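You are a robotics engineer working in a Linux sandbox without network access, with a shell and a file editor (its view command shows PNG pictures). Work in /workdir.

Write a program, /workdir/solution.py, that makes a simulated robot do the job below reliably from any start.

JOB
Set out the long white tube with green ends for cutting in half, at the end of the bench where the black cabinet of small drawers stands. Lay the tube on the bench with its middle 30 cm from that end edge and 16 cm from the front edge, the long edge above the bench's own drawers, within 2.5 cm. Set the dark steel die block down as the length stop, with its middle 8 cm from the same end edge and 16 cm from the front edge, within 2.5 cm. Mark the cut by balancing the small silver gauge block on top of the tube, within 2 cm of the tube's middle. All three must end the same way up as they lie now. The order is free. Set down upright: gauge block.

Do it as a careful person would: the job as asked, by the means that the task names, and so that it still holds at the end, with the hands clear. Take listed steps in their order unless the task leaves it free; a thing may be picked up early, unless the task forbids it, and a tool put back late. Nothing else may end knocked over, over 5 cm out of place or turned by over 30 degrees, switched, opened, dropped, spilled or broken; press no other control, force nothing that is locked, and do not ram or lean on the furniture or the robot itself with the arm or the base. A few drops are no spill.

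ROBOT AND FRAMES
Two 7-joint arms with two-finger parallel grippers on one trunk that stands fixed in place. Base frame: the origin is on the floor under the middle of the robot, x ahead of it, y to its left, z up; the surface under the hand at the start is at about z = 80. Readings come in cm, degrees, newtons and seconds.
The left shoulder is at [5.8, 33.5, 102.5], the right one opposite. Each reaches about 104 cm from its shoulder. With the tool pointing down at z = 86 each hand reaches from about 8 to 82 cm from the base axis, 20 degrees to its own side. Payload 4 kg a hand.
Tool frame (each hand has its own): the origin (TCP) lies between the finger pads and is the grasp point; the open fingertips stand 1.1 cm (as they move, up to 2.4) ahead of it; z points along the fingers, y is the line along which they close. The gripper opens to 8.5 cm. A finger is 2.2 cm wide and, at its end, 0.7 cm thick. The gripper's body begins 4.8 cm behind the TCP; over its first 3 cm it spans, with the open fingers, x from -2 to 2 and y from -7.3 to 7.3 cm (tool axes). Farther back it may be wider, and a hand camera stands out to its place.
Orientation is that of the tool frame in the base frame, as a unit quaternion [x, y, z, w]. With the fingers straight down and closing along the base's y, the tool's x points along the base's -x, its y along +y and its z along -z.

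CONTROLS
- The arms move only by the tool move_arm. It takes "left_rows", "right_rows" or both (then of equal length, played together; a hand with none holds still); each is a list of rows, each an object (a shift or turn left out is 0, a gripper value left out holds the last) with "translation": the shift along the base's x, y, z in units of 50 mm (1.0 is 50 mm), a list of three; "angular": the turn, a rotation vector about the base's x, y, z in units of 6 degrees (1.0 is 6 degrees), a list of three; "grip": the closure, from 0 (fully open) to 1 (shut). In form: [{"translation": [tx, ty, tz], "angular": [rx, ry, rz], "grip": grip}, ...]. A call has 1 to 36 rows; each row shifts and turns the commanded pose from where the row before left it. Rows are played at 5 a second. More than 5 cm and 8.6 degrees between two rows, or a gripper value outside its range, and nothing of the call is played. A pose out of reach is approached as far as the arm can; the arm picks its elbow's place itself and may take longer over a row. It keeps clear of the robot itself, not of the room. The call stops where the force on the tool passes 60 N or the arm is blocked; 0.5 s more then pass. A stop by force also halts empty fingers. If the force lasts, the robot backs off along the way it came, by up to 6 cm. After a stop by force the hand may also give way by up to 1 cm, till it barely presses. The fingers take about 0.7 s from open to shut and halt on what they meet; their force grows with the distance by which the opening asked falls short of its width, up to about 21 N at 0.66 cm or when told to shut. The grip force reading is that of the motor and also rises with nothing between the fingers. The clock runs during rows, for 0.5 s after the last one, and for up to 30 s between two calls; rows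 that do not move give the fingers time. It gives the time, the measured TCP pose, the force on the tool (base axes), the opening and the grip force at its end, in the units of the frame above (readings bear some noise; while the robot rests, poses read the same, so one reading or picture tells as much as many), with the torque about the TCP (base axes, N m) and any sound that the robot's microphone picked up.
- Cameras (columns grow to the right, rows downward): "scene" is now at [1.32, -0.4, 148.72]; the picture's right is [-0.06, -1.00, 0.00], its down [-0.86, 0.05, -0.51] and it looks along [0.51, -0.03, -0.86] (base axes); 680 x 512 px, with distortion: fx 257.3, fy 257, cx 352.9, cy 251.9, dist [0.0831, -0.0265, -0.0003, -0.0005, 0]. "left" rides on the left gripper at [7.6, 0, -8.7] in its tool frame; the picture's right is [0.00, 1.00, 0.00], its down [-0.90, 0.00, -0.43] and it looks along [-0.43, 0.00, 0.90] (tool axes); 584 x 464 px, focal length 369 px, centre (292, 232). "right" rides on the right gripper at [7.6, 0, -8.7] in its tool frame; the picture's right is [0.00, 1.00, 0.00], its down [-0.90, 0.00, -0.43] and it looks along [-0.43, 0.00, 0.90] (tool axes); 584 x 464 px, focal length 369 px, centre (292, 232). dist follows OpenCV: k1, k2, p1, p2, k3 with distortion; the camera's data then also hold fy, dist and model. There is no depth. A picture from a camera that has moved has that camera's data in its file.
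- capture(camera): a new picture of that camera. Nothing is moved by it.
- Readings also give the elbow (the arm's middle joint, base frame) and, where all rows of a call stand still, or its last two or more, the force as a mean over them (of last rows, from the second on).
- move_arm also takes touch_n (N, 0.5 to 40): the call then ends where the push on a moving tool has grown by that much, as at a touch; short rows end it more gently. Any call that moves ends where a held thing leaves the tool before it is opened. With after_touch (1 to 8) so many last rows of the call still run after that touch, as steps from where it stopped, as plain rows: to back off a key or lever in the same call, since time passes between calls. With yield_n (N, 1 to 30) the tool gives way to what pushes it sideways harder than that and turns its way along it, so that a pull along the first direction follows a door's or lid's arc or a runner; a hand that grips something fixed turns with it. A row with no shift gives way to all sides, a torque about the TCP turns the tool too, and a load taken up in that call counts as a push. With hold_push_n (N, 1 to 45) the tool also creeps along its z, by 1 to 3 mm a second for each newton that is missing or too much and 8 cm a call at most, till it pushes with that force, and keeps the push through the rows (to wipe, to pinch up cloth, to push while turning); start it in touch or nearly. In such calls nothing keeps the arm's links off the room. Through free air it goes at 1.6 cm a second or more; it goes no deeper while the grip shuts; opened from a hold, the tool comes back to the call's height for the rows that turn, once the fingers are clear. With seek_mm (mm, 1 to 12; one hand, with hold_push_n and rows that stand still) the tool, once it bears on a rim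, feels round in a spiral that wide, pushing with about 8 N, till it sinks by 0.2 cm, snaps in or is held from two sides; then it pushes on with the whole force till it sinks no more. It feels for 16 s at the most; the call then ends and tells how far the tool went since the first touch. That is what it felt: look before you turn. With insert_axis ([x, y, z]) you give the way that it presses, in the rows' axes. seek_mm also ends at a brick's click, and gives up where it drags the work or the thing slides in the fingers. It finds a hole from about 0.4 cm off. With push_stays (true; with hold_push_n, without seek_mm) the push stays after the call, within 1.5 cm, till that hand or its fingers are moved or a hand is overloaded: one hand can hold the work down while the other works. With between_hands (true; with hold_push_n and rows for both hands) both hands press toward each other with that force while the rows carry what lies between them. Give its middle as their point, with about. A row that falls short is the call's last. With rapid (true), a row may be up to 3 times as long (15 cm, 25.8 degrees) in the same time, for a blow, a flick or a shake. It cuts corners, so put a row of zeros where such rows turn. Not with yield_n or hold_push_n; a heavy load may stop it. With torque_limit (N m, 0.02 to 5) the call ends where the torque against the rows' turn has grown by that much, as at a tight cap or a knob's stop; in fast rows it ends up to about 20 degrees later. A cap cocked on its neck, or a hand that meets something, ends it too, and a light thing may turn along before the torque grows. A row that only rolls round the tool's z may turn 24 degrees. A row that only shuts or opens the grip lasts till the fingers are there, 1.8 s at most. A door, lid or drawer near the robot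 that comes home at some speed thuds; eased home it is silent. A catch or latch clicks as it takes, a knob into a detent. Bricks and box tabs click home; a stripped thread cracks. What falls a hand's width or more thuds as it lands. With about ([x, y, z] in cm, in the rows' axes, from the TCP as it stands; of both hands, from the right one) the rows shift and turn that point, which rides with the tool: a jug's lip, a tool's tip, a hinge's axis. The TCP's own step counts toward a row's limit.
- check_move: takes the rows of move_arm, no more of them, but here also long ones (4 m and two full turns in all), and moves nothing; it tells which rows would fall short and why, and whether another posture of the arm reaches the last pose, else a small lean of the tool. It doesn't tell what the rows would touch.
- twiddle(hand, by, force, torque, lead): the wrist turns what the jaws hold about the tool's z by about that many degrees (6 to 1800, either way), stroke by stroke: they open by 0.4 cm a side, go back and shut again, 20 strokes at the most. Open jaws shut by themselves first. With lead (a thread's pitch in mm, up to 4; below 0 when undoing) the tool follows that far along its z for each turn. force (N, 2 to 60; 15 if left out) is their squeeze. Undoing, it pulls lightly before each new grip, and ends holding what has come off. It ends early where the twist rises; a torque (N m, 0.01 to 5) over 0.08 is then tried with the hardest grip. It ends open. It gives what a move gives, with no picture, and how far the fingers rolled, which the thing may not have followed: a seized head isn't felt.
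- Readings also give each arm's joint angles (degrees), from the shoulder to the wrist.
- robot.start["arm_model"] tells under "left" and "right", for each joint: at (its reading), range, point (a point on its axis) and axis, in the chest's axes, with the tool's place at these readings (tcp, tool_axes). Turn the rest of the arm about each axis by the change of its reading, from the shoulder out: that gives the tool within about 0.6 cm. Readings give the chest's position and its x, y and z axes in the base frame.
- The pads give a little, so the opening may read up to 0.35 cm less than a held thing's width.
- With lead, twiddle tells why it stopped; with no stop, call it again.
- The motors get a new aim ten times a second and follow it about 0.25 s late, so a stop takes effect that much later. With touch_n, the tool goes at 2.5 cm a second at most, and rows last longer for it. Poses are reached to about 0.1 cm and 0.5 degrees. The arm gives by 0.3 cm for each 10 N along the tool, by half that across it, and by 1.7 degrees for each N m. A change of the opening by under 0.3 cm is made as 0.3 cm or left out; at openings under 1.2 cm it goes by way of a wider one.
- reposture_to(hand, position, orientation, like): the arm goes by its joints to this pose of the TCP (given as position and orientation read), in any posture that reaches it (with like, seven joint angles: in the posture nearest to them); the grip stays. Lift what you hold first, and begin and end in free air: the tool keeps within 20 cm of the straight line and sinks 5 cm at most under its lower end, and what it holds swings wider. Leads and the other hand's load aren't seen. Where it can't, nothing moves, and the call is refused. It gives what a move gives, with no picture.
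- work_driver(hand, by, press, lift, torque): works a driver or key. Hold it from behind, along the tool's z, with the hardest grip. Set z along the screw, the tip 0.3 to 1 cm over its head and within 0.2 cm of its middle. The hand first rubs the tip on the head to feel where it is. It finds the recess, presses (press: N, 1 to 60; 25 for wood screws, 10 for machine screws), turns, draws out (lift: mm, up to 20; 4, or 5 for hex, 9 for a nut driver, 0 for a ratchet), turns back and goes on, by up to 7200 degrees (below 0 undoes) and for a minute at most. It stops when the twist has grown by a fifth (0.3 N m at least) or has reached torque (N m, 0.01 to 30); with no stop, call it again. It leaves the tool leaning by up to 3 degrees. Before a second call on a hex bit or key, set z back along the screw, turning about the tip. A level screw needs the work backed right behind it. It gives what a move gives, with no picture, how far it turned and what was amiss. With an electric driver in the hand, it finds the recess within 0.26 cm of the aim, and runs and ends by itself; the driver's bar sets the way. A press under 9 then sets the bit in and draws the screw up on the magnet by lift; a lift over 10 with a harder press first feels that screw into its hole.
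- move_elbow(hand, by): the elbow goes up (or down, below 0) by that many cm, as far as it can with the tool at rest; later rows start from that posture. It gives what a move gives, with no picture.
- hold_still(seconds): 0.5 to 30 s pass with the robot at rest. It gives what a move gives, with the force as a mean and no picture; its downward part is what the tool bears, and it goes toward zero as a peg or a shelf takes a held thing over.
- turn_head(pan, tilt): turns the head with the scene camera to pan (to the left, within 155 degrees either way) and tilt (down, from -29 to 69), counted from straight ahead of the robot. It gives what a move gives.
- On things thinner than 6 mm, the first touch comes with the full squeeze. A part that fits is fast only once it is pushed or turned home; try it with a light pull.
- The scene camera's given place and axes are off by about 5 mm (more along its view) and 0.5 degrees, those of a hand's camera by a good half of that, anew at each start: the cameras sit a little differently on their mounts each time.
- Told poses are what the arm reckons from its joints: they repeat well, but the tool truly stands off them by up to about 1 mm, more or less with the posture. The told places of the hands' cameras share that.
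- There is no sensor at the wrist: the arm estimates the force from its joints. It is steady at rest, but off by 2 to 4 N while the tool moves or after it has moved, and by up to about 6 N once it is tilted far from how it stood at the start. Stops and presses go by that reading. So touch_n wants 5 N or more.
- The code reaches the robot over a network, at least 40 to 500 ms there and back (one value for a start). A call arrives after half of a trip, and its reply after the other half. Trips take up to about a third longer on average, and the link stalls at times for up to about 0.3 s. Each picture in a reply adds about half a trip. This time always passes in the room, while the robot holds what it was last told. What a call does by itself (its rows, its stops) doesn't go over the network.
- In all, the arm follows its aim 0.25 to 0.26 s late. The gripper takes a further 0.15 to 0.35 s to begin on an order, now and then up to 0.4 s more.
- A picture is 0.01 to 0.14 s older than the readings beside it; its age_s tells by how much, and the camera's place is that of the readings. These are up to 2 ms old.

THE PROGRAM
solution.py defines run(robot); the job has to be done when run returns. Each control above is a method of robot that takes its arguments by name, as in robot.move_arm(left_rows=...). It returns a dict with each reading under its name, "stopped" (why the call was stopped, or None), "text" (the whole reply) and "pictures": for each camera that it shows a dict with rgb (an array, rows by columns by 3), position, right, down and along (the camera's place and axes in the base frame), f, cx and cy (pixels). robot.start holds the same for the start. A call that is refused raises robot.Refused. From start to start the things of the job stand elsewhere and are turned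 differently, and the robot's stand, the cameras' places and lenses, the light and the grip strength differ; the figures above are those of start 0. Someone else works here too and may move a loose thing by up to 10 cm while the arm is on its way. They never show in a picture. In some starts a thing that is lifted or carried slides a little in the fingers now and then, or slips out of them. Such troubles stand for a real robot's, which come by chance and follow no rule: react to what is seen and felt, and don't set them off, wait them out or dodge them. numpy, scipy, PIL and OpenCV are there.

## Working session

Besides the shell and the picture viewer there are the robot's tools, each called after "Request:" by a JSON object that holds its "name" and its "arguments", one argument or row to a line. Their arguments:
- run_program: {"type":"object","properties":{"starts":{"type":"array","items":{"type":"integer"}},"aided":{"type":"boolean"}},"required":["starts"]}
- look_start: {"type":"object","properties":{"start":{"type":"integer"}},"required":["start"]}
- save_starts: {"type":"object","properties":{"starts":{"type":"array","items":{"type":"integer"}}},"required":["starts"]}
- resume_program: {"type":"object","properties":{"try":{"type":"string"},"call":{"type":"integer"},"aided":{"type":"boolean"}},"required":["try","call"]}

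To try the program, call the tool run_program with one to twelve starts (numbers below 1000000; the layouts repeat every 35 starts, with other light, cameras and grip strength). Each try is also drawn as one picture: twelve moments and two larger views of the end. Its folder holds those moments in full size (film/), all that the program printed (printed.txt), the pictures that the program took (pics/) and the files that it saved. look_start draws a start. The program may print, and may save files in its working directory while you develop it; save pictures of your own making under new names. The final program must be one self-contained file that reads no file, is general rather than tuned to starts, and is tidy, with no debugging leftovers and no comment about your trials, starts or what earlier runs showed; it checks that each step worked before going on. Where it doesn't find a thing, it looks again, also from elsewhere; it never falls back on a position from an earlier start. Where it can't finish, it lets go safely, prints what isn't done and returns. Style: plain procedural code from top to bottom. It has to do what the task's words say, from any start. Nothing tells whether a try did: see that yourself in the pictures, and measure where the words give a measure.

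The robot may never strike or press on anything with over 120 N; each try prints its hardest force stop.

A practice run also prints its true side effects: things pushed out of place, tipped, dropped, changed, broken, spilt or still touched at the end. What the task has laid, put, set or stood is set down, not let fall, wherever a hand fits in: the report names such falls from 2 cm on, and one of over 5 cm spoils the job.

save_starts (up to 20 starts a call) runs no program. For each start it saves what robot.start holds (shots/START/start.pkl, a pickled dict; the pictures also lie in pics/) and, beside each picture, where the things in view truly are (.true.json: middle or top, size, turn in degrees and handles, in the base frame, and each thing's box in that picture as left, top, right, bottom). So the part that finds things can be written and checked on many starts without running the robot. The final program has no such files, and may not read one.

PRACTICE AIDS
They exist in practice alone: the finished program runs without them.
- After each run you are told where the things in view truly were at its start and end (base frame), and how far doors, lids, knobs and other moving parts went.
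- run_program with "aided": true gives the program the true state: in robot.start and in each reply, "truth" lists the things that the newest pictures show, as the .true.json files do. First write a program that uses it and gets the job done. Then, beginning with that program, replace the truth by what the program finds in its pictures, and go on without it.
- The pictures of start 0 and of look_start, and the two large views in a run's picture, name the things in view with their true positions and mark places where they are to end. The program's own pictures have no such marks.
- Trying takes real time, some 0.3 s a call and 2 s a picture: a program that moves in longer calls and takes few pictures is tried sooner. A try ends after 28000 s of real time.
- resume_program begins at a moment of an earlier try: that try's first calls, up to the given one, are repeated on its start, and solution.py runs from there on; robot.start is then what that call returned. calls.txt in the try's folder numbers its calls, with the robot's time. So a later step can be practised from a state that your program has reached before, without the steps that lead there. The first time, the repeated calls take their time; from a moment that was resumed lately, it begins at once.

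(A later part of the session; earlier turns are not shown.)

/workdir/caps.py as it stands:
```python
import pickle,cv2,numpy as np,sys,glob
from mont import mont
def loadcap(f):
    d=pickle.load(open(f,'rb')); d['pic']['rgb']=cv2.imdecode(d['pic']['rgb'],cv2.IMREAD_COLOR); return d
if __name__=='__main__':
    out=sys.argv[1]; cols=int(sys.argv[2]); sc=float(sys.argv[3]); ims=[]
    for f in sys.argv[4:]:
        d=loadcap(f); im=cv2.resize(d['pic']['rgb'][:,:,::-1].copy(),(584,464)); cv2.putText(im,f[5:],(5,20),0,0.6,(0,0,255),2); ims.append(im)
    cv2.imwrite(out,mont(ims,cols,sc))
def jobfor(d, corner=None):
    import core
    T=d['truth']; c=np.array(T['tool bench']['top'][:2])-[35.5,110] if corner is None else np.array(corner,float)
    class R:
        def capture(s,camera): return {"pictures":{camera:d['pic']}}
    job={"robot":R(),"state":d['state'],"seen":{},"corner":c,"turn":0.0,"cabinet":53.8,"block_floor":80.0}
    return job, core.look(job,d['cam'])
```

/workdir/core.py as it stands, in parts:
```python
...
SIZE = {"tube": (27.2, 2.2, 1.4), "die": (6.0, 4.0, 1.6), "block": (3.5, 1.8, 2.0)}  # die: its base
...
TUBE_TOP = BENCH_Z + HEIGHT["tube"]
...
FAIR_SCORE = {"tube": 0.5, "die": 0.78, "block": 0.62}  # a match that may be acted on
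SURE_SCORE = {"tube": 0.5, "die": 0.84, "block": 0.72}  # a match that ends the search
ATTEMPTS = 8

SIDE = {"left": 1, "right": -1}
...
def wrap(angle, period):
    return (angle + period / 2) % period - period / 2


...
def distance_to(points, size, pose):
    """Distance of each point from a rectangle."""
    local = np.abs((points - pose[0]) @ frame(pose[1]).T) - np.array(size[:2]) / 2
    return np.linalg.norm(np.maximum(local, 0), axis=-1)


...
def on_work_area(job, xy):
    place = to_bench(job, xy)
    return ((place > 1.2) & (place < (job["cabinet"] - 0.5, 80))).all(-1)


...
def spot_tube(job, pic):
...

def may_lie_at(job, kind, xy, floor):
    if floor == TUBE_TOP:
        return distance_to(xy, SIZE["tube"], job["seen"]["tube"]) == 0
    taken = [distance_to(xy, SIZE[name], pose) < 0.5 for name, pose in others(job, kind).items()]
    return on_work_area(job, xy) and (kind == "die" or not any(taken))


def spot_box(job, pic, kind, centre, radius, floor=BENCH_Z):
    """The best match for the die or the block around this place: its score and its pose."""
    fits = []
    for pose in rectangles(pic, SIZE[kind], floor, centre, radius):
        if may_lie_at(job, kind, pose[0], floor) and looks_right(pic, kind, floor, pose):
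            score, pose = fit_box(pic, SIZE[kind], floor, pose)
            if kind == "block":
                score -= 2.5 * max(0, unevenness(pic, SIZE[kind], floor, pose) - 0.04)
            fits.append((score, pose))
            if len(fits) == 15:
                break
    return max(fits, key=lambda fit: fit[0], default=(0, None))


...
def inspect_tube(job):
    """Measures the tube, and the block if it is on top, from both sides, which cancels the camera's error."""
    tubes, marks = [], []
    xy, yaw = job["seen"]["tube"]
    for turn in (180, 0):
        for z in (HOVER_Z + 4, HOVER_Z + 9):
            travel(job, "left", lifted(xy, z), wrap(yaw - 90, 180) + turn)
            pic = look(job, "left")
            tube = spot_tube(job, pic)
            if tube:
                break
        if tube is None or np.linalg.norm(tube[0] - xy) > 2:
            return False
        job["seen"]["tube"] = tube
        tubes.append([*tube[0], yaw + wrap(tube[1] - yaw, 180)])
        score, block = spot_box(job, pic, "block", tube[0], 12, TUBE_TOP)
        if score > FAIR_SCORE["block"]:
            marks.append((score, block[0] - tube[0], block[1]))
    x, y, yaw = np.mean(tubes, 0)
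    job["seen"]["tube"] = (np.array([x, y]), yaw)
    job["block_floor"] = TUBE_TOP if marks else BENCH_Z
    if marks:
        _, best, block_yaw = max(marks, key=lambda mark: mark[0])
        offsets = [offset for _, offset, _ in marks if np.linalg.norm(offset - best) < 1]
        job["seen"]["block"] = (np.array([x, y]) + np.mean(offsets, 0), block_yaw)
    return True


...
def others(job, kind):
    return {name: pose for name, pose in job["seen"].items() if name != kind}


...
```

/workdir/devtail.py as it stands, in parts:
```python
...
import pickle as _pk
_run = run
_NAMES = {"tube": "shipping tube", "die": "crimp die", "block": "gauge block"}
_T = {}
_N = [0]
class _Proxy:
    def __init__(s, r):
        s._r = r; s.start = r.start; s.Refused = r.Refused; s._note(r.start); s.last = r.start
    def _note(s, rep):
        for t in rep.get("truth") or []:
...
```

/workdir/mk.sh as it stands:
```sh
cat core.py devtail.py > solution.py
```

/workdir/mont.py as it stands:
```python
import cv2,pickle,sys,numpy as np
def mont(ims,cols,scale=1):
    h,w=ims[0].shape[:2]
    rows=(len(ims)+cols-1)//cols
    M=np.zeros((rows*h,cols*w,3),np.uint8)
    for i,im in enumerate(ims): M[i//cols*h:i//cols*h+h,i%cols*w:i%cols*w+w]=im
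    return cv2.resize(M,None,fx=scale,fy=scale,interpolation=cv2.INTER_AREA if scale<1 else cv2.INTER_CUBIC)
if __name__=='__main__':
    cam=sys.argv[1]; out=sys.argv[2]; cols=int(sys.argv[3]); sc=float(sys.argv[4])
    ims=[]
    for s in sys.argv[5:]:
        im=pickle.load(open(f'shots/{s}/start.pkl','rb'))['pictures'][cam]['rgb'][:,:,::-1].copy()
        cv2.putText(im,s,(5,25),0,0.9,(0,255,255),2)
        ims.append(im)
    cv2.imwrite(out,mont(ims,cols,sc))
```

Request:
{"name": "run_program", "arguments": {
  "starts": [3,4,10,23],
  "aided": true
}}

```text
start 3: the program ran to its end; ended at 221 s after 105 calls; force stops 0; side effects: none; picture: runs/008_start3/film.png
truly, at the start (base frame, cm): shipping tube middle [72.2, -1.7, 80.7], turned 90.0 degrees; tool bench top [60.5, 85.0, 80.0], turned 90.0 degrees; crimp die middle [51.5, -22.0, 81.9], turned -147.0 degrees; gauge block middle [50.2, 28.0, 81.0], turned 135.0 degrees; top left small parts cabinet drawer middle [86.5, 19.6, 104.8], slid to 0.0 (shut 0.0, open 12.5); rag middle [60.1, 44.5, 80.2], its own corners [[70.8, 41.8, 80.1], [70.7, 41.9, 80.3], [51.2, 38.7, 80.3], [51.1, 38.5, 80.1]], 59% lying open; second left small parts cabinet drawer middle [86.5, 19.6, 97.5], slid to 0.0 (shut 0.0, open 12.5); top second small parts cabinet drawer middle [86.5, 9.9, 104.8], slid to 0.0 (shut 0.0, open 12.5); oil can middle [80.0, 35.1, 89.3], turned -90.0 degrees; second second small parts cabinet drawer middle [86.5, 9.9, 97.5], slid to 0.0 (shut 0.0, open 12.5); third left small parts cabinet drawer middle [86.5, 19.6, 90.2], slid to 0.0 (shut 0.0, open 12.5); third second small parts cabinet drawer middle [86.5, 9.9, 90.2], slid to 0.0 (shut 0.0, open 12.5); top third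 small parts cabinet drawer middle [86.5, 0.2, 104.8], slid to 0.0 (shut 0.0, open 12.5); second third small parts cabinet drawer middle [86.5, 0.2, 97.5], slid to 0.0 (shut 0.0, open 12.5); bottom left small parts cabinet drawer middle [86.5, 19.6, 82.9], slid to 0.0 (shut 0.0, open 12.5); top right small parts cabinet drawer middle [86.5, -9.5, 104.8], slid to 0.0 (shut 0.0, open 12.5)
truly, at the end (base frame, cm): shipping tube middle [40.9, 5.3, 80.7], turned 90.0 degrees; crimp die middle [40.9, -16.6, 81.9], turned -180.0 degrees; gauge block middle [40.8, 5.0, 82.4], turned 90.0 degrees; tweezers middle [39.6, 55.0, 80.5], turned -90.0 degrees; demagnetiser run button middle [62.2, 55.8, 86.8], slid to -0.0 (shut 0.0, open 0.4); rag middle [60.1, 44.5, 80.2], its own corners [[70.8, 41.8, 80.1], [70.7, 41.9, 80.3], [51.2, 38.7, 80.3], [51.1, 38.5, 80.1]], 59% lying open; press punch middle [44.0, 74.7, 80.9], turned -90.0 degrees
truly, parts that move: top left small parts cabinet drawer slides from 0 (shut) to 125 (open) mm: 0 at the start, 0 to 0 on the way, 0 at the end; second left small parts cabinet drawer slides from 0 (shut) to 125 (open) mm: 0 at the start, 0 to 0 on the way, 0 at the end; top second small parts cabinet drawer slides from 0 (shut) to 125 (open) mm: 0 at the start, 0 to 0 on the way, 0 at the end; second second small parts cabinet drawer slides from 0 (shut) to 125 (open) mm: 0 at the start, 0 to 0 on the way, 0 at the end; third left small parts cabinet drawer slides from 0 (shut) to 125 (open) mm: 0 at the start, 0 to 0 on the way, 0 at the end; third second small parts cabinet drawer slides from 0 (shut) to 125 (open) mm: 0 at the start, 0 to 0 on the way, 0 at the end; top third small parts cabinet drawer slides from 0 (shut) to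 125 (open) mm: 0 at the start, 0 to 0 on the way, 0 at the end; second third small parts cabinet drawer slides from 0 (shut) to 125 (open) mm: 0 at the start, 0 to 0 on the way, 0 at the end
f 0.1 F [0.1, 0.2, 0.3]  
#84 t=167.0 left n=1  [50.11, 28.36, 82.66] w 1.81 gf 24.7 F [0.3, 0.5, 0.4]  
   TRUE gauge block [50.3, 28.2, 81.0] 134.0 tilt 0 [80.0, 82.0]
  >#84 pick True
#85 t=173.8 left n=31  [45.28, 5.42, 84.44] w 1.81 gf 24.8 F [0.0, -0.4, -0.7]  
   TRUE gauge block [45.2, 5.1, 82.8] 90.0 tilt 1 [81.8, 83.8]
  >#85 carry True
  >#86 tube_ends_from_head [array([39.96766031, -7.64769359])]
#87 t=176.3 left n=8  [40.81, 5.34, 85.75] w 1.81 gf 25.0 F [0.7, -0.7, -1.5]  
   TRUE gauge block [40.8, 5.0, 84.1] 90.0 tilt 1 [83.1, 85.1]
  >#87 carry True
#88 t=179.3 left n=12 {'touch_n': 6.0} [40.85, 5.29, 84.08] w 1.81 gf 25.4 F [-0.3, 0.5, 0.5] stopped in row 12 (left hand): TOUCH as muc 
   TRUE gauge block [40.9, 5.0, 82.4] 90.0 tilt 0 [81.4, 83.4]
  >#88 lower True
#89 t=180.5 left n=1  [40.85, 5.29, 84.08] w 4.25 gf 0.2 F [-0.2, 0.5, 0.1]  
   TRUE gauge block [40.8, 5.0, 82.4] 90.0 tilt 0 [81.4, 83.4]
#90 t=181.8 left n=3  [40.81, 5.34, 88.5] w 4.25 gf 0.1 F [1.8, -0.3, -0.2]  
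#91 t=185.1 left n=13  [40.81, 5.32, 92.51] w 8.51 gf 0.1 F [-0.3, 0.2, -0.6]  
  >#92 spot_tube [40.48  5.53] -90.1 err [-0.42  0.23] -0.1
  >#92 spot_box block [40.49  5.24] 89.0 err [-0.31  0.24] -1.0 score 0.74
#93 t=191.5 left n=26  [40.79, 5.39, 92.52] w 8.51 gf 0.1 F [-0.3, -0.7, 0.6]  
  >#94 spot_tube [41.3   5.23] -90.2 err [ 0.4  -0.07] -0.2
  >#94 spot_box block [41.13  4.83] 88.0 err [ 0.33 -0.17] -2.0 score 0.83
  >#94 inspect_tube True
#95 t=195.2 left n=12  [35.99, 41.9, 108.05] w 8.51 gf 0.0 F [0.3, -0.1, -0.4]  
#96 t=197.5 right n=8  [38.89, -16.35, 103.03] w 8.47 gf 0.1 F [-1.2, 1.7, -0.5]  
  >#97 spot_box die [ 40.95 -16.32] 0.0 err [0.05 0.28] 0.0 score 0.95
#98 t=200.5 right n=8  [36.0, -42.04, 107.98] w 8.47 gf 0.1 F [0.4, 1.0, -0.4]  
#99 t=204.0 left n=11  [38.89, 5.46, 103.12] w 8.51 gf 0.0 F [0.7, -0.8, -0.1]  
  >#100 spot_tube [41.24  5.21] -90.2 err [ 0.34 -0.09] -0.2
#101 t=210.0 left n=26  [41.15, 5.29, 92.34] w 8.51 gf 0.0 F [-1.1, -0.2, -1.0]  
  >#102 spot_tube [40.48  5.55] -90.1 err [-0.42  0.25] -0.1
  >#102 spot_box block [40.49  5.15] 91.0 err [-0.31  0.15] 1.0 score 0.75
#103 t=217.3 left n=26  [41.22, 5.2, 92.67] w 8.51 gf 0.1 F [0.2, -1.3, -0.3]  
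  >#104 spot_tube [41.29  5.26] -90.2 err [ 0.39 -0.04] -0.2
  >#104 spot_box block [41.09  4.89] 89.0 err [ 0.29 -0.11] -1.0 score 0.79
  >#104 inspect_tube True
#105 t=220.9 left n=12  [35.86, 42.03, 108.06] w 8.51 gf 0.2 F [-0.1, 0.0, -1.7]  
All three things are in place.

start 4: the program ran to its end; ended at 189 s after 85 calls; force stops 0; side effects: none; picture: runs/008_start4/film.png
truly, at the start (base frame, cm): shipping tube middle [71.0, 1.4, 80.7], turned 90.0 degrees; tool bench top [65.5, 85.0, 80.0], turned 90.0 degrees; crimp die middle [59.6, -20.9, 81.9], turned 141.0 degrees; gauge block middle [59.3, 25.0, 81.0], turned -152.0 degrees; rag middle [65.1, 44.6, 80.2], its own corners [[75.8, 41.8, 80.1], [75.7, 41.9, 80.3], [56.2, 38.7, 80.3], [56.1, 38.5, 80.1]], 59% lying open; top left small parts cabinet drawer middle [91.5, 19.6, 104.8], slid to 0.0 (shut 0.0, open 12.5); second left small parts cabinet drawer middle [91.5, 19.6, 97.5], slid to 0.0 (shut 0.0, open 12.5); top second small parts cabinet drawer middle [91.5, 9.9, 104.8], slid to 0.0 (shut 0.0, open 12.5); oil can middle [85.0, 35.1, 89.3], turned -90.0 degrees; second second small parts cabinet drawer middle [91.5, 9.9, 97.5], slid to 0.0 (shut 0.0, open 12.5); tool bench upper drawer middle [49.4, 2.0, 64.1], slid to 0.0 (shut 0.0, open 33.6); third left small parts cabinet drawer middle [91.5, 19.6, 90.2], slid to 0.0 (shut 0.0, open 12.5); third second small parts cabinet drawer middle [91.5, 9.9, 90.2], slid to 0.0 (shut 0.0, open 12.5); top third small parts cabinet drawer middle [91.5, 0.2, 104.8], slid to 0.0 (shut 0.0, open 12.5); second third small parts cabinet drawer middle [91.5, 0.2, 97.5], slid to 0.0 (shut 0.0, open 12.5); demagnetiser run button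 middle [67.2, 55.8, 86.8], slid to -0.0 (shut 0.0, open 0.4)
truly, at the end (base frame, cm): shipping tube middle [46.4, 5.4, 80.7], turned 90.0 degrees; crimp die middle [45.9, -16.7, 81.9], turned -180.0 degrees; gauge block middle [46.2, 5.6, 82.4], turned -90.0 degrees; tweezers middle [43.9, 55.0, 80.5], turned -90.0 degrees; demagnetiser run button middle [67.2, 55.8, 86.8], slid to -0.0 (shut 0.0, open 0.4); rag middle [65.1, 44.6, 80.2], its own corners [[75.8, 41.8, 80.1], [75.7, 41.9, 80.3], [56.2, 38.7, 80.3], [56.1, 38.5, 80.1]], 59% lying open
truly, parts that move: top left small parts cabinet drawer slides from 0 (shut) to 125 (open) mm: 0 at the start, 0 to 0 on the way, 0 at the end; second left small parts cabinet drawer slides from 0 (shut) to 125 (open) mm: 0 at the start, 0 to 0 on the way, 0 at the end; top second small parts cabinet drawer slides from 0 (shut) to 125 (open) mm: 0 at the start, 0 to 0 on the way, 0 at the end; second second small parts cabinet drawer slides from 0 (shut) to 125 (open) mm: 0 at the start, 0 to 0 on the way, 0 at the end; tool bench upper drawer slides from 0 (shut) to 336 (open) mm: 0 at the start, 0 to 0 on the way, 0 at the end; third left small parts cabinet drawer slides from 0 (shut) to 125 (open) mm: 0 at the start, 0 to 0 on the way, 0 at the end; third second small parts cabinet drawer slides from 0 (shut) to 125 (open) mm: 0 at the start, 0 to 0 on the way, 0 at the end; top third small parts cabinet drawer slides from 0 (shut) to 125 (open) mm: 0 at the start, 0 to 0 on the way, 0 at the end
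score 0.82
#63 t=133.1 left n=12 {'touch_n': 6.0} [59.12, 24.78, 82.6] w 4.24 gf 0.1 F [-0.7, -0.4, -0.3]  
#64 t=135.0 left n=1  [59.2, 24.81, 82.67] w 1.81 gf 35.0 F [0.6, 0.4, -0.2]  
   TRUE gauge block [59.3, 24.9, 81.0] -153.0 tilt 0 [80.0, 82.0]
  >#64 pick True
#65 t=141.3 left n=28  [50.84, 5.33, 84.46] w 1.81 gf 34.6 F [-0.4, 0.8, -0.5]  
   TRUE gauge block [50.8, 5.6, 82.8] -90.0 tilt 0 [81.8, 83.8]
  >#65 carry True
  >#66 tube_ends_from_head [array([46.83839505, -7.33097653])]
#67 t=143.9 left n=9  [46.19, 5.37, 85.75] w 1.81 gf 34.4 F [1.1, 2.9, -0.9]  
   TRUE gauge block [46.2, 5.6, 84.1] -90.0 tilt 0 [83.1, 85.1]
  >#67 carry True
#68 t=147.0 left n=12 {'touch_n': 6.0} [46.23, 5.41, 84.07] w 1.81 gf 34.4 F [-1.4, 2.2, -0.2] stopped in row 12 (left hand): TOUCH as muc 
   TRUE gauge block [46.2, 5.6, 82.4] -90.0 tilt 0 [81.4, 83.4]
  >#68 lower True
#69 t=148.2 left n=1  [46.23, 5.41, 84.07] w 4.21 gf 0.0 F [-1.2, 2.2, -0.5]  
#70 t=149.4 left n=3  [46.25, 5.42, 88.53] w 4.21 gf 0.0 F [0.9, 1.5, -0.1]  
#71 t=152.6 left n=13  [46.25, 5.39, 92.57] w 8.53 gf 0.0 F [-0.7, 1.7, -1.2]  
  >#72 spot_tube [46.27  5.57] -90.1 err [-0.13  0.17] -0.1
  >#72 spot_box block [46.37  5.93] 87.0 err [0.17 0.33] -3.0 score 0.66
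#73 t=159.2 left n=26  [46.24, 5.35, 92.57] w 8.53 gf 0.0 F [-0.3, 0.2, 0.3]  
  >#74 spot_tube [46.25  5.21] -89.9 err [-0.15 -0.19] 0.1
  >#74 spot_box block [45.97  5.51] 91.0 err [-0.23 -0.09] 1.0 score 0.78
  >#74 inspect_tube True
#75 t=163.1 left n=12  [35.95, 42.02, 108.0] w 8.53 gf 0.1 F [0.1, 0.8, -0.4]  
#76 t=165.3 right n=8  [44.4, -16.42, 103.0] w 8.53 gf 0.1 F [-0.6, -0.3, 0.8]  
  >#77 spot_box die [ 46.35 -16.4 ] 0.0 err [0.45 0.3 ] 0.0 score 0.90
#78 t=168.5 right n=8  [35.99, -42.12, 108.01] w 8.53 gf 0.0 F [0.5, 0.9, 0.6]  
#79 t=171.3 left n=11  [44.28, 5.46, 103.02] w 8.53 gf 0.0 F [-1.7, 1.7, -1.2]  
  >#80 spot_tube [46.15  5.17] -90.1 err [-0.25 -0.23] -0.1
#81 t=177.5 left n=26  [46.11, 5.2, 92.69] w 8.53 gf 0.1 F [-0.3, 1.0, 0.3]  
  >#82 spot_tube [46.31  5.62] -90.0 err [-0.09  0.22] 0.0
  >#82 spot_box block [46.26  6.  ] 89.0 err [0.06 0.4 ] -1.0 score 0.72
#83 t=184.1 left n=26  [46.03, 5.16, 92.43] w 8.53 gf 0.0 F [0.2, -0.1, -1.8]  
  >#84 spot_tube [46.22  5.27] -90.0 err [-0.18 -0.13] 0.0
  >#84 spot_box block [45.99  5.54] 91.0 err [-0.21 -0.06] 1.0 score 0.76
  >#84 inspect_tube True
#85 t=188.5 left n=12  [36.07, 42.05, 107.9] w 8.53 gf 0.0 F [-0.6, 1.1, -0.4]  
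All three things are in place.

start 10: the program ran to its end; ended at 171 s after 83 calls; force stops 0; side effects: none; picture: runs/008_start10/film.png
truly, at the start (base frame, cm): shipping tube middle [66.8, -3.5, 80.7], turned 90.0 degrees; tool bench top [55.5, 80.0, 80.0], turned 90.0 degrees; crimp die middle [50.5, -24.2, 81.9], turned 65.0 degrees; gauge block middle [48.5, 23.7, 81.0], turned -51.0 degrees; top left small parts cabinet drawer middle [81.5, 14.6, 104.8], slid to 0.0 (shut 0.0, open 12.5); second left small parts cabinet drawer middle [81.5, 14.6, 97.5], slid to 0.0 (shut 0.0, open 12.5); top second small parts cabinet drawer middle [81.5, 4.9, 104.8], slid to 0.0 (shut 0.0, open 12.5); second second small parts cabinet drawer middle [81.5, 4.9, 97.5], slid to 0.0 (shut 0.0, open 12.5); oil can middle [75.0, 30.1, 89.3], turned -90.0 degrees; third left small parts cabinet drawer middle [81.5, 14.6, 90.2], slid to 0.0 (shut 0.0, open 12.5); third second small parts cabinet drawer middle [81.5, 4.9, 90.2], slid to 0.0 (shut 0.0, open 12.5); rag middle [55.1, 39.5, 80.2], its own corners [[65.8, 36.8, 80.1], [65.7, 36.9, 80.3], [46.2, 33.7, 80.3], [46.1, 33.5, 80.1]], 59% lying open; bottom left small parts cabinet drawer middle [81.5, 14.6, 82.9], slid to 0.0 (shut 0.0, open 12.5); top third small parts cabinet drawer middle [81.5, -4.8, 104.8], slid to 0.0 (shut 0.0, open 12.5); second third small parts cabinet drawer middle [81.5, -4.8, 97.5], slid to 0.0 (shut 0.0, open 12.5); bottom second small parts cabinet drawer middle [81.5, 4.9, 82.9], slid to 0.0 (shut 0.0, open 12.5)
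truly, at the end (base frame, cm): shipping tube middle [36.2, 0.3, 80.7], turned 90.0 degrees; crimp die middle [36.4, -21.5, 81.9], turned 90.0 degrees; gauge block middle [36.3, 0.6, 82.4], turned -90.0 degrees; tweezers middle [34.6, 50.0, 80.5], turned -90.0 degrees; demagnetiser run button middle [57.2, 50.8, 86.8], slid to -0.0 (shut 0.0, open 0.4); rag middle [55.1, 39.5, 80.2], its own corners [[65.8, 36.8, 80.1], [65.7, 36.9, 80.3], [46.2, 33.7, 80.3], [46.1, 33.5, 80.1]], 59% lying open; press punch middle [39.0, 69.7, 80.9], turned -90.0 degrees; demagnetiser power switch middle [56.7, 71.8, 86.2], turned to 0.0 degrees (shut 0.0, open 90.0)
truly, parts that move: top left small parts cabinet drawer slides from 0 (shut) to 125 (open) mm: 0 at the start, 0 to 0 on the way, 0 at the end; second left small parts cabinet drawer slides from 0 (shut) to 125 (open) mm: 0 at the start, 0 to 0 on the way, 0 at the end; top second small parts cabinet drawer slides from 0 (shut) to 125 (open) mm: 0 at the start, 0 to 0 on the way, 0 at the end; second second small parts cabinet drawer slides from 0 (shut) to 125 (open) mm: 0 at the start, 0 to 0 on the way, 0 at the end; third left small parts cabinet drawer slides from 0 (shut) to 125 (open) mm: 0 at the start, 0 to 0 on the way, 0 at the end; third second small parts cabinet drawer slides from 0 (shut) to 125 (open) mm: 0 at the start, 0 to 0 on the way, 0 at the end; bottom left small parts cabinet drawer slides from 0 (shut) to 125 (open) mm: 0 at the start, 0 to 0 on the way, 0 at the end; top third small parts cabinet drawer slides from 0 (shut) to 125 (open) mm: 0 at the start, 0 to 0 on the way, 0 at the end
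0 score 0.80
#61 t=118.2 left n=12 {'touch_n': 6.0} [48.55, 23.66, 82.73] w 4.22 gf 0.2 F [0.6, -1.8, 0.6]  
#62 t=120.1 left n=1  [48.55, 23.68, 82.74] w 1.79 gf 30.1 F [0.5, -1.7, 0.7]  
   TRUE gauge block [48.5, 23.8, 81.0] -51.0 tilt 0 [80.0, 82.0]
  >#62 pick True
#63 t=127.0 left n=32  [40.71, 0.44, 84.43] w 1.79 gf 29.8 F [0.9, -0.3, -0.6]  
   TRUE gauge block [40.7, 0.5, 82.7] -90.0 tilt 1 [81.7, 83.7]
  >#63 carry True
  >#64 tube_ends_from_head [array([ 35.77142879, -12.00193387])]
#65 t=129.6 left n=9  [36.22, 0.43, 85.84] w 1.79 gf 29.8 F [1.2, -1.0, -0.6]  
   TRUE gauge block [36.2, 0.5, 84.1] -90.0 tilt 1 [83.1, 85.1]
  >#65 carry True
#66 t=132.2 left n=12 {'touch_n': 6.0} [36.21, 0.48, 84.13] w 1.79 gf 29.6 F [-0.1, -0.7, 2.3] stopped in row 10 (left hand): TOUCH as muc 
   TRUE gauge block [36.3, 0.6, 82.4] -90.0 tilt 1 [81.4, 83.4]
  >#66 lower True
#67 t=133.4 left n=1  [36.22, 0.48, 84.14] w 4.22 gf 0.0 F [0.0, -0.5, 2.2]  
#68 t=134.5 left n=3  [36.19, 0.44, 88.49] w 4.22 gf 0.0 F [0.2, -2.0, -0.5]  
#69 t=137.7 left n=13  [36.15, 0.43, 92.53] w 8.51 gf 0.1 F [1.9, -0.5, -1.1]  
  >#70 spot_tube [36.31  0.46] -89.9 err [0.11 0.16] 0.1
  >#70 spot_box block [36.45  0.81] 91.0 err [0.15 0.21] 1.0 score 0.67
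#71 t=144.1 left n=26  [36.24, 0.41, 92.5] w 8.51 gf 0.0 F [0.5, -0.4, 0.8]  
  >#72 spot_tube [36.1   0.52] -90.0 err [-0.1   0.22] -0.0
  >#72 spot_box block [36.1   0.69] 90.0 err [-0.2   0.09] 0.0 score 0.79
  >#72 inspect_tube True
#73 t=147.9 left n=13  [35.93, 42.05, 107.97] w 8.51 gf 0.1 F [0.4, -1.9, -0.6]  
#74 t=149.8 right n=6  [34.85, -21.55, 103.01] w 8.48 gf 0.0 F [0.7, 0.1, 0.8]  
  >#75 spot_box die [ 36.8  -21.61] 90.0 err [ 0.4  -0.11] 0.0 score 0.96
#76 t=152.4 right n=7  [34.19, 0.47, 102.96] w 8.48 gf 0.1 F [0.9, 1.1, -1.3]  
  >#77 spot_tube [36.51  0.39] 90.8 err [0.31 0.09] 0.8
#78 t=155.9 right n=13  [36.01, -42.07, 108.07] w 8.48 gf 0.1 F [2.1, 2.0, -0.6]  
#79 t=161.0 left n=22  [36.6, 0.41, 92.56] w 8.51 gf 0.2 F [-0.6, -0.4, 2.7]  
  >#80 spot_tube [36.3   0.45] 90.2 err [0.1  0.15] 0.2
  >#80 spot_box block [36.42  0.8 ] 90.0 err [0.12 0.2 ] 0.0 score 0.74
#81 t=167.4 left n=26  [36.59, 0.41, 92.58] w 8.51 gf 0.0 F [0.3, -0.5, 0.5]  
  >#82 spot_tube [36.13  0.48] -89.9 err [-0.07  0.18] 0.1
  >#82 spot_box block [36.24  0.68] 87.0 err [-0.06  0.08] -3.0 score 0.63
  >#82 inspect_tube True
#83 t=171.2 left n=13  [35.95, 42.07, 108.11] w 8.51 gf 0.1 F [-0.4, -2.2, 0.1]  
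All three things are in place.

start 23: the program ran to its end; ended at 181 s after 76 calls; force stops 0; side effects: none; picture: runs/008_start23/film.png
truly, at the start (base frame, cm): shipping tube middle [61.1, -8.3, 80.7], turned 90.0 degrees; tool bench top [65.5, 75.0, 80.0], turned 90.0 degrees; crimp die middle [60.9, -30.3, 81.9], turned 41.0 degrees; gauge block middle [57.2, 19.9, 81.0], turned -40.0 degrees; rag middle [65.1, 34.6, 80.2], its own corners [[75.8, 31.8, 80.1], [75.7, 31.9, 80.3], [56.2, 28.7, 80.3], [56.1, 28.5, 80.1]], 59% lying open
truly, at the end (base frame, cm): shipping tube middle [46.0, -5.0, 80.7], turned 90.0 degrees; tool bench top [65.5, 75.0, 80.0], turned 90.0 degrees; crimp die middle [46.3, -27.6, 81.9], turned 0.0 degrees; gauge block middle [46.0, -4.9, 82.4], turned -90.0 degrees; tweezers middle [44.6, 45.0, 80.5], turned -90.0 degrees; demagnetiser run button middle [67.2, 45.8, 86.8], slid to -0.0 (shut 0.0, open 0.4); press punch middle [49.0, 64.7, 80.9], turned -90.0 degrees; rag middle [65.1, 34.6, 80.2], its own corners [[75.8, 31.8, 80.1], [75.7, 31.9, 80.3], [56.2, 28.7, 80.3], [56.1, 28.5, 80.1]], 59% lying open
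truly, parts that move: demagnetiser run button slides from 0 (shut) to 4 (open) mm: -0 at the start, -0 to -0 on the way, -0 at the end; tool bench upper drawer slides from 0 (shut) to 336 (open) mm: 0 at the start, 0 to 0 on the way, 0 at the end; top right small parts cabinet drawer slides from 0 (shut) to 125 (open) mm: 0 at the start, 0 to 0 on the way, 0 at the end; second right small parts cabinet drawer slides from 0 (shut) to 125 (open) mm: 0 at the start, 0 to 0 on the way, 0 at the end; top third small parts cabinet drawer slides from 0 (shut) to 125 (open) mm: 0 at the start, 0 to 0 on the way, 0 at the end; third right small parts cabinet drawer slides from 0 (shut) to 125 (open) mm: 0 at the start, 0 to 0 on the way, 0 at the end; second third small parts cabinet drawer slides from 0 (shut) to 125 (open) mm: 0 at the start, 0 to 0 on the way, 0 at the end; third third small parts cabinet drawer slides from 0 (shut) to 125 (open) mm: 0 at the start, 0 to 0 on the way, 0 at the end
 left n=1  [57.19, 19.94, 82.7] w 1.79 gf 31.6 F [-2.1, -0.8, 0.9]  
   TRUE gauge block [57.2, 19.9, 81.0] -39.0 tilt 0 [80.0, 82.0]
  >#55 pick True
#56 t=129.3 left n=33  [50.49, -5.08, 84.43] w 1.79 gf 32.0 F [-1.9, -0.6, -1.3]  
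   TRUE gauge block [50.5, -5.1, 82.8] -90.0 tilt 0 [81.8, 83.8]
  >#56 carry True
   TRUE gauge block [50.5, -5.1, 82.7] -90.0 tilt 0 [81.7, 83.7]
  >#57 tube_ends_from_head [array([45.95246287,  7.6443073 ]), array([ 46.38270422, -19.29125695])]
#58 t=132.2 left n=8  [45.96, -4.84, 85.81] w 1.79 gf 31.8 F [-2.3, -0.4, -3.0]  
   TRUE gauge block [46.0, -4.8, 84.1] -90.0 tilt 1 [83.1, 85.1]
  >#58 carry True
#59 t=135.4 left n=12 {'touch_n': 6.0} [46.01, -4.9, 84.1] w 1.79 gf 31.7 F [-2.4, 1.3, 1.4] stopped in row 12 (left hand): TOUCH as muc 
   TRUE gauge block [46.0, -4.9, 82.4] -90.0 tilt 1 [81.4, 83.4]
  >#59 lower True
#60 t=136.7 left n=1  [46.01, -4.91, 84.1] w 4.2 gf 0.1 F [-2.3, 0.8, 0.9]  
#61 t=138.0 left n=3  [46.0, -4.85, 88.48] w 4.2 gf 0.2 F [-2.9, 0.0, -1.0]  
#62 t=141.3 left n=13  [46.01, -5.01, 92.51] w 8.51 gf 0.0 F [-0.8, 0.3, 0.5]  
  >#63 spot_tube [45.92 -5.04] -89.8 err [-0.08 -0.04] 0.2
  >#63 spot_box block [46.1  -4.94] 93.0 err [ 0.1  -0.04] 3.0 score 0.71
#64 t=148.1 left n=26  [46.01, -4.95, 92.52] w 8.51 gf 0.0 F [-1.4, 0.0, 0.3]  
  >#65 spot_tube [46.07 -5.1 ] 90.2 err [ 0.07 -0.1 ] 0.2
  >#65 spot_box block [46.09 -5.02] 89.0 err [ 0.09 -0.12] -1.0 score 0.84
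  >#65 inspect_tube True
#66 t=153.4 left n=15  [35.93, 41.93, 107.93] w 8.51 gf 0.0 F [-1.6, -1.4, 0.5]  
#67 t=155.9 right n=5  [44.53, -28.37, 103.04] w 8.48 gf 0.1 F [-1.6, -0.8, 0.2]  
  >#68 spot_box die [ 46.52 -28.32] -1.0 err [ 0.22 -0.72] -1.0 score 0.90
#69 t=158.9 right n=7  [43.95, -4.98, 102.97] w 8.48 gf 0.2 F [0.6, -0.4, -1.0]  
  >#70 spot_tube [46.12 -5.82] 90.4 err [ 0.12 -0.82] 0.4
#71 t=162.9 right n=11  [36.02, -42.03, 108.01] w 8.48 gf 0.0 F [0.4, -0.3, 0.2]  
#72 t=168.8 left n=22  [46.09, -5.74, 92.65] w 8.51 gf 0.1 F [-1.6, 0.8, -0.9]  
  >#73 spot_tube [45.93 -4.94] -89.8 err [-0.07  0.06] 0.2
  >#73 spot_box block [46.02 -4.89] 91.0 err [0.02 0.01] 1.0 score 0.71
#74 t=175.5 left n=26  [46.08, -5.79, 92.29] w 8.51 gf 0.0 F [-2.6, 0.4, -0.6]  
  >#75 spot_tube [46.1  -4.99] -89.9 err [0.1  0.01] 0.1
  >#75 spot_box block [46.13 -4.94] 91.0 err [ 0.13 -0.04] 1.0 score 0.78
  >#75 inspect_tube True
#76 t=180.8 left n=15  [36.03, 42.05, 107.99] w 8.51 gf 0.0 F [-1.8, -2.6, -0.1]  
All three things are in place.
```

```bash
cd /workdir && python3 - <<'EOF'
s=open('devtail.py').read()
if '_LOG' not in s:
    s=s.replace('''_run = run
''','''_run = run
_print = print
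_LOG = []
def print(*a):
    if not _LOG: _LOG.append(open("log.txt", "w"))
    _print(*a, file=_LOG[0], flush=True)
    if not str(a[0]).startswith(("#", "  ")): _print(*a)
''')
open('devtail.py','w').write(s)
EOF
sh mk.sh
cat > ev_on.py <<'EOF'
from caps import *
import core,time
for f in sorted(sum([glob.glob(f'runs/{p}/cap_*.pkl') for p in sys.argv[1:]],[])):
    d=loadcap(f)
    if d['cam']!='left' or abs(d['pic']['position'][2]-101.2)>0.6: continue
    job,pic=jobfor(d)
    tube=core.spot_tube(job,pic)
    if tube is None: print(f,'no tube'); continue
    job['seen']['tube']=tube
    sc,p=core.spot_box(job,pic,'block',tube[0],12,81.4)
    b=d['truth']['gauge block']
    print(f[5:],'ON ' if b['centre'][2]>82 else 'off','%.2f'%sc,(p[0]-tube[0]).round(1),round(p[1]), (np.array(b['centre'][:2])-d['truth']['shipping tube']['centre'][:2]).round(1) if b['centre'][2]>82 else '')
EOF
python3 ev_on.py '007*' '008*' | sort -k2,3
```

```text
008_start10/cap_082.pkl ON  0.61 [0.  0.2] 91 [0.1 0.3]
008_start4/cap_072.pkl ON  0.66 [0.1 0.3] 87 [-0.2  0.2]
008_start10/cap_070.pkl ON  0.67 [0.1 0.4] 91 [0.1 0.3]
007_start22/cap_073.pkl ON  0.68 [-0.   0.5] 89 [-0.1  0.5]
007_start22/cap_081.pkl ON  0.70 [-0.   0.6] 88 [-0.1  0.5]
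008_start23/cap_073.pkl ON  0.70 [0.1 0.1] 91 [0.  0.1]
008_start23/cap_063.pkl ON  0.71 [0.2 0.1] 94 [0.  0.1]
007_start22/cap_071.pkl ON  0.72 [-0.2  0.6] 92 [-0.1  0.5]
007_start8/cap_073.pkl ON  0.72 [0.1 0.3] 89 [-0.1  0.2]
008_start4/cap_082.pkl ON  0.72 [-0.   0.3] 88 [-0.2  0.2]
007_start22/cap_083.pkl ON  0.73 [-0.2  0.6] 92 [-0.1  0.5]
007_start8/cap_081.pkl ON  0.74 [0.1 0.3] 89 [-0.1  0.2]
008_start10/cap_080.pkl ON  0.74 [0.1 0.4] 90 [0.1 0.3]
008_start3/cap_092.pkl ON  0.75 [-0.  -0.3] 89 [-0.1 -0.3]
008_start4/cap_084.pkl ON  0.76 [-0.2  0.3] 91 [-0.2  0.2]
007_start8/cap_083.pkl ON  0.77 [-0.1  0.3] 92 [-0.1  0.2]
008_start3/cap_102.pkl ON  0.77 [ 0.1 -0.4] 89 [-0.1 -0.3]
007_start8/cap_071.pkl ON  0.78 [-0.2  0.3] 92 [-0.1  0.2]
008_start23/cap_075.pkl ON  0.78 [0.  0.1] 90 [0.  0.1]
008_start4/cap_074.pkl ON  0.78 [-0.3  0.3] 91 [-0.2  0.2]
008_start10/cap_072.pkl ON  0.79 [0.  0.2] 90 [0.1 0.3]
008_start3/cap_104.pkl ON  0.79 [-0.2 -0.4] 89 [-0.1 -0.3]
008_start3/cap_094.pkl ON  0.83 [-0.2 -0.4] 88 [-0.1 -0.3]
008_start23/cap_065.pkl ON  0.84 [0.  0.1] 89 [0.  0.1]
007_start22/cap_055.pkl off 0.32 [-0.1 -0.9] 2 
007_start8/cap_055.pkl off 0.33 [-0.1 -0.9] 3 
008_start4/cap_057.pkl off 0.33 [-0.4 -1. ] 180 
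008_start3/cap_077.pkl off 0.34 [-0.5 -1.2] -4 
007_start22/cap_053.pkl off 0.37 [ 0.1 -7.7] 4 
007_start3/cap_056.pkl off 0.37 [-0.2  1.7] 98 
007_start3/cap_080.pkl off 0.37 [ 0.1 -1.2] 2 
008_start23/cap_048.pkl off 0.37 [-0. -1.] 5 
008_start10/cap_055.pkl off 0.38 [-0.1 -1.1] 180 
008_start23/cap_046.pkl off 0.40 [-0.  -1.1] 1 
008_start4/cap_055.pkl off 0.40 [ 0.1 -5.4] 2 
007_start8/cap_053.pkl off 0.41 [-0.  -0.8] -2 
008_start3/cap_075.pkl off 0.42 [0.1 3.1] 4 
008_start10/cap_053.pkl off 0.43 [0. 3.] 1 
007_start3/cap_064.pkl off 0.44 [0.1 3. ] 177 
008_start4/cap_042.pkl off 0.44 [-0.3 -3.1] 2 
007_start3/cap_072.pkl off 0.51 [0.1 3.2] 173 
```

```bash
cd /workdir && python3 - <<'EOF'
s=open('core.py').read()
def rep(a,b):
    global s
    assert s.count(a)==1,(s.count(a),a)
    s=s.replace(a,b)
rep('''def may_lie_at(job, kind, xy, floor):
    if floor == TUBE_TOP:
        return distance_to(xy, SIZE["tube"], job["seen"]["tube"]) == 0
    taken = [distance_to(xy, SIZE[name], pose) < 0.5 for name, pose in others(job, kind).items()]
    return on_work_area(job, xy) and (kind == "die" or not any(taken))
''','''def may_lie_at(job, kind, pose, floor):
    xy, yaw = pose
    if floor == TUBE_TOP:
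        tube = job["seen"]["tube"]
        return distance_to(xy, SIZE["tube"], tube) == 0 and abs(wrap(yaw - tube[1], 180)) < 45
    taken = [distance_to(xy, SIZE[name], other) < 0.5 for name, other in others(job, kind).items()]
    return on_work_area(job, xy) and (kind == "die" or not any(taken))
''')
rep("may_lie_at(job, kind, pose[0], floor)","may_lie_at(job, kind, pose, floor)")
rep('''        if score > FAIR_SCORE["block"]:
            marks''','''        if score > MARK_SCORE:
            marks''')
rep('''ATTEMPTS = 8
''','''MARK_SCORE = 0.55  # for the block on the tube, where few poses are possible
ATTEMPTS = 8
''')
open('core.py','w').write(s)
EOF
sh mk.sh
cat > summ.py <<'EOF'
import sys,glob,re,numpy as np
for d in sorted(sum([glob.glob(f'runs/{p}') for p in sys.argv[1:]],[])):
    L=open(d+'/log.txt').read().split('\n'); ev=[]; last={}; w=8.5; call=''; held=False; picks=0; fails=[]
    for l in L:
        m=re.match(r'#(\d+) t=(\S+) (\w+) .*? w (\S+)',l)
        if m:
            call=m.group(1); pw=w; w=float(m.group(4)); cur=l
            if 'left the tool' in l: ev.append(f'#{call} SLIP')
            elif 'stopped' in l and 'TOUCH' not in l: ev.append(f'#{call} '+l[l.index('stopped'):][:70])
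            elif 'TOUCH' in l and w>4.15: ev.append(f'#{call} touch-open')
        m=re.match(r'\s+TRUE (\w+ \w+) \[(.*?)\] (\S+) tilt (\S+)',l)
        if m:
            n=m.group(1).split()[1]; c=np.array(eval('['+m.group(2)+']')); t=float(m.group(4))
            if n in last and np.linalg.norm(c-last[n])>1.5 and w>4.15 and 'touch_n\': 15' not in cur: ev.append(f'#{call} {n} moved {(c-last[n]).round(1)}')
            if t>4: ev.append(f'#{call} {n} tilt {t}')
            last[n]=c
        m=re.match(r'\s+>#(\d+) (pick|carry|lower|inspect_tube|spot_tube) (False|None)',l)
        if m: ev.append(f'#{m.group(1)} {m.group(2)} {m.group(3)}')
        if re.match(r'\s+>#\d+ pick True',l): picks+=1
    sc={k:[float(x) for x in re.findall(r'spot_box '+k+r' .* score (\S+)','\n'.join(L))] for k in('die','block')}
    print(d[5:],'calls',call,'picks',picks,'|',L[-2][:30],'|','; '.join(ev),'| die',sc['die'],'block',sc['block'])
EOF
```

```text
(no output)
```

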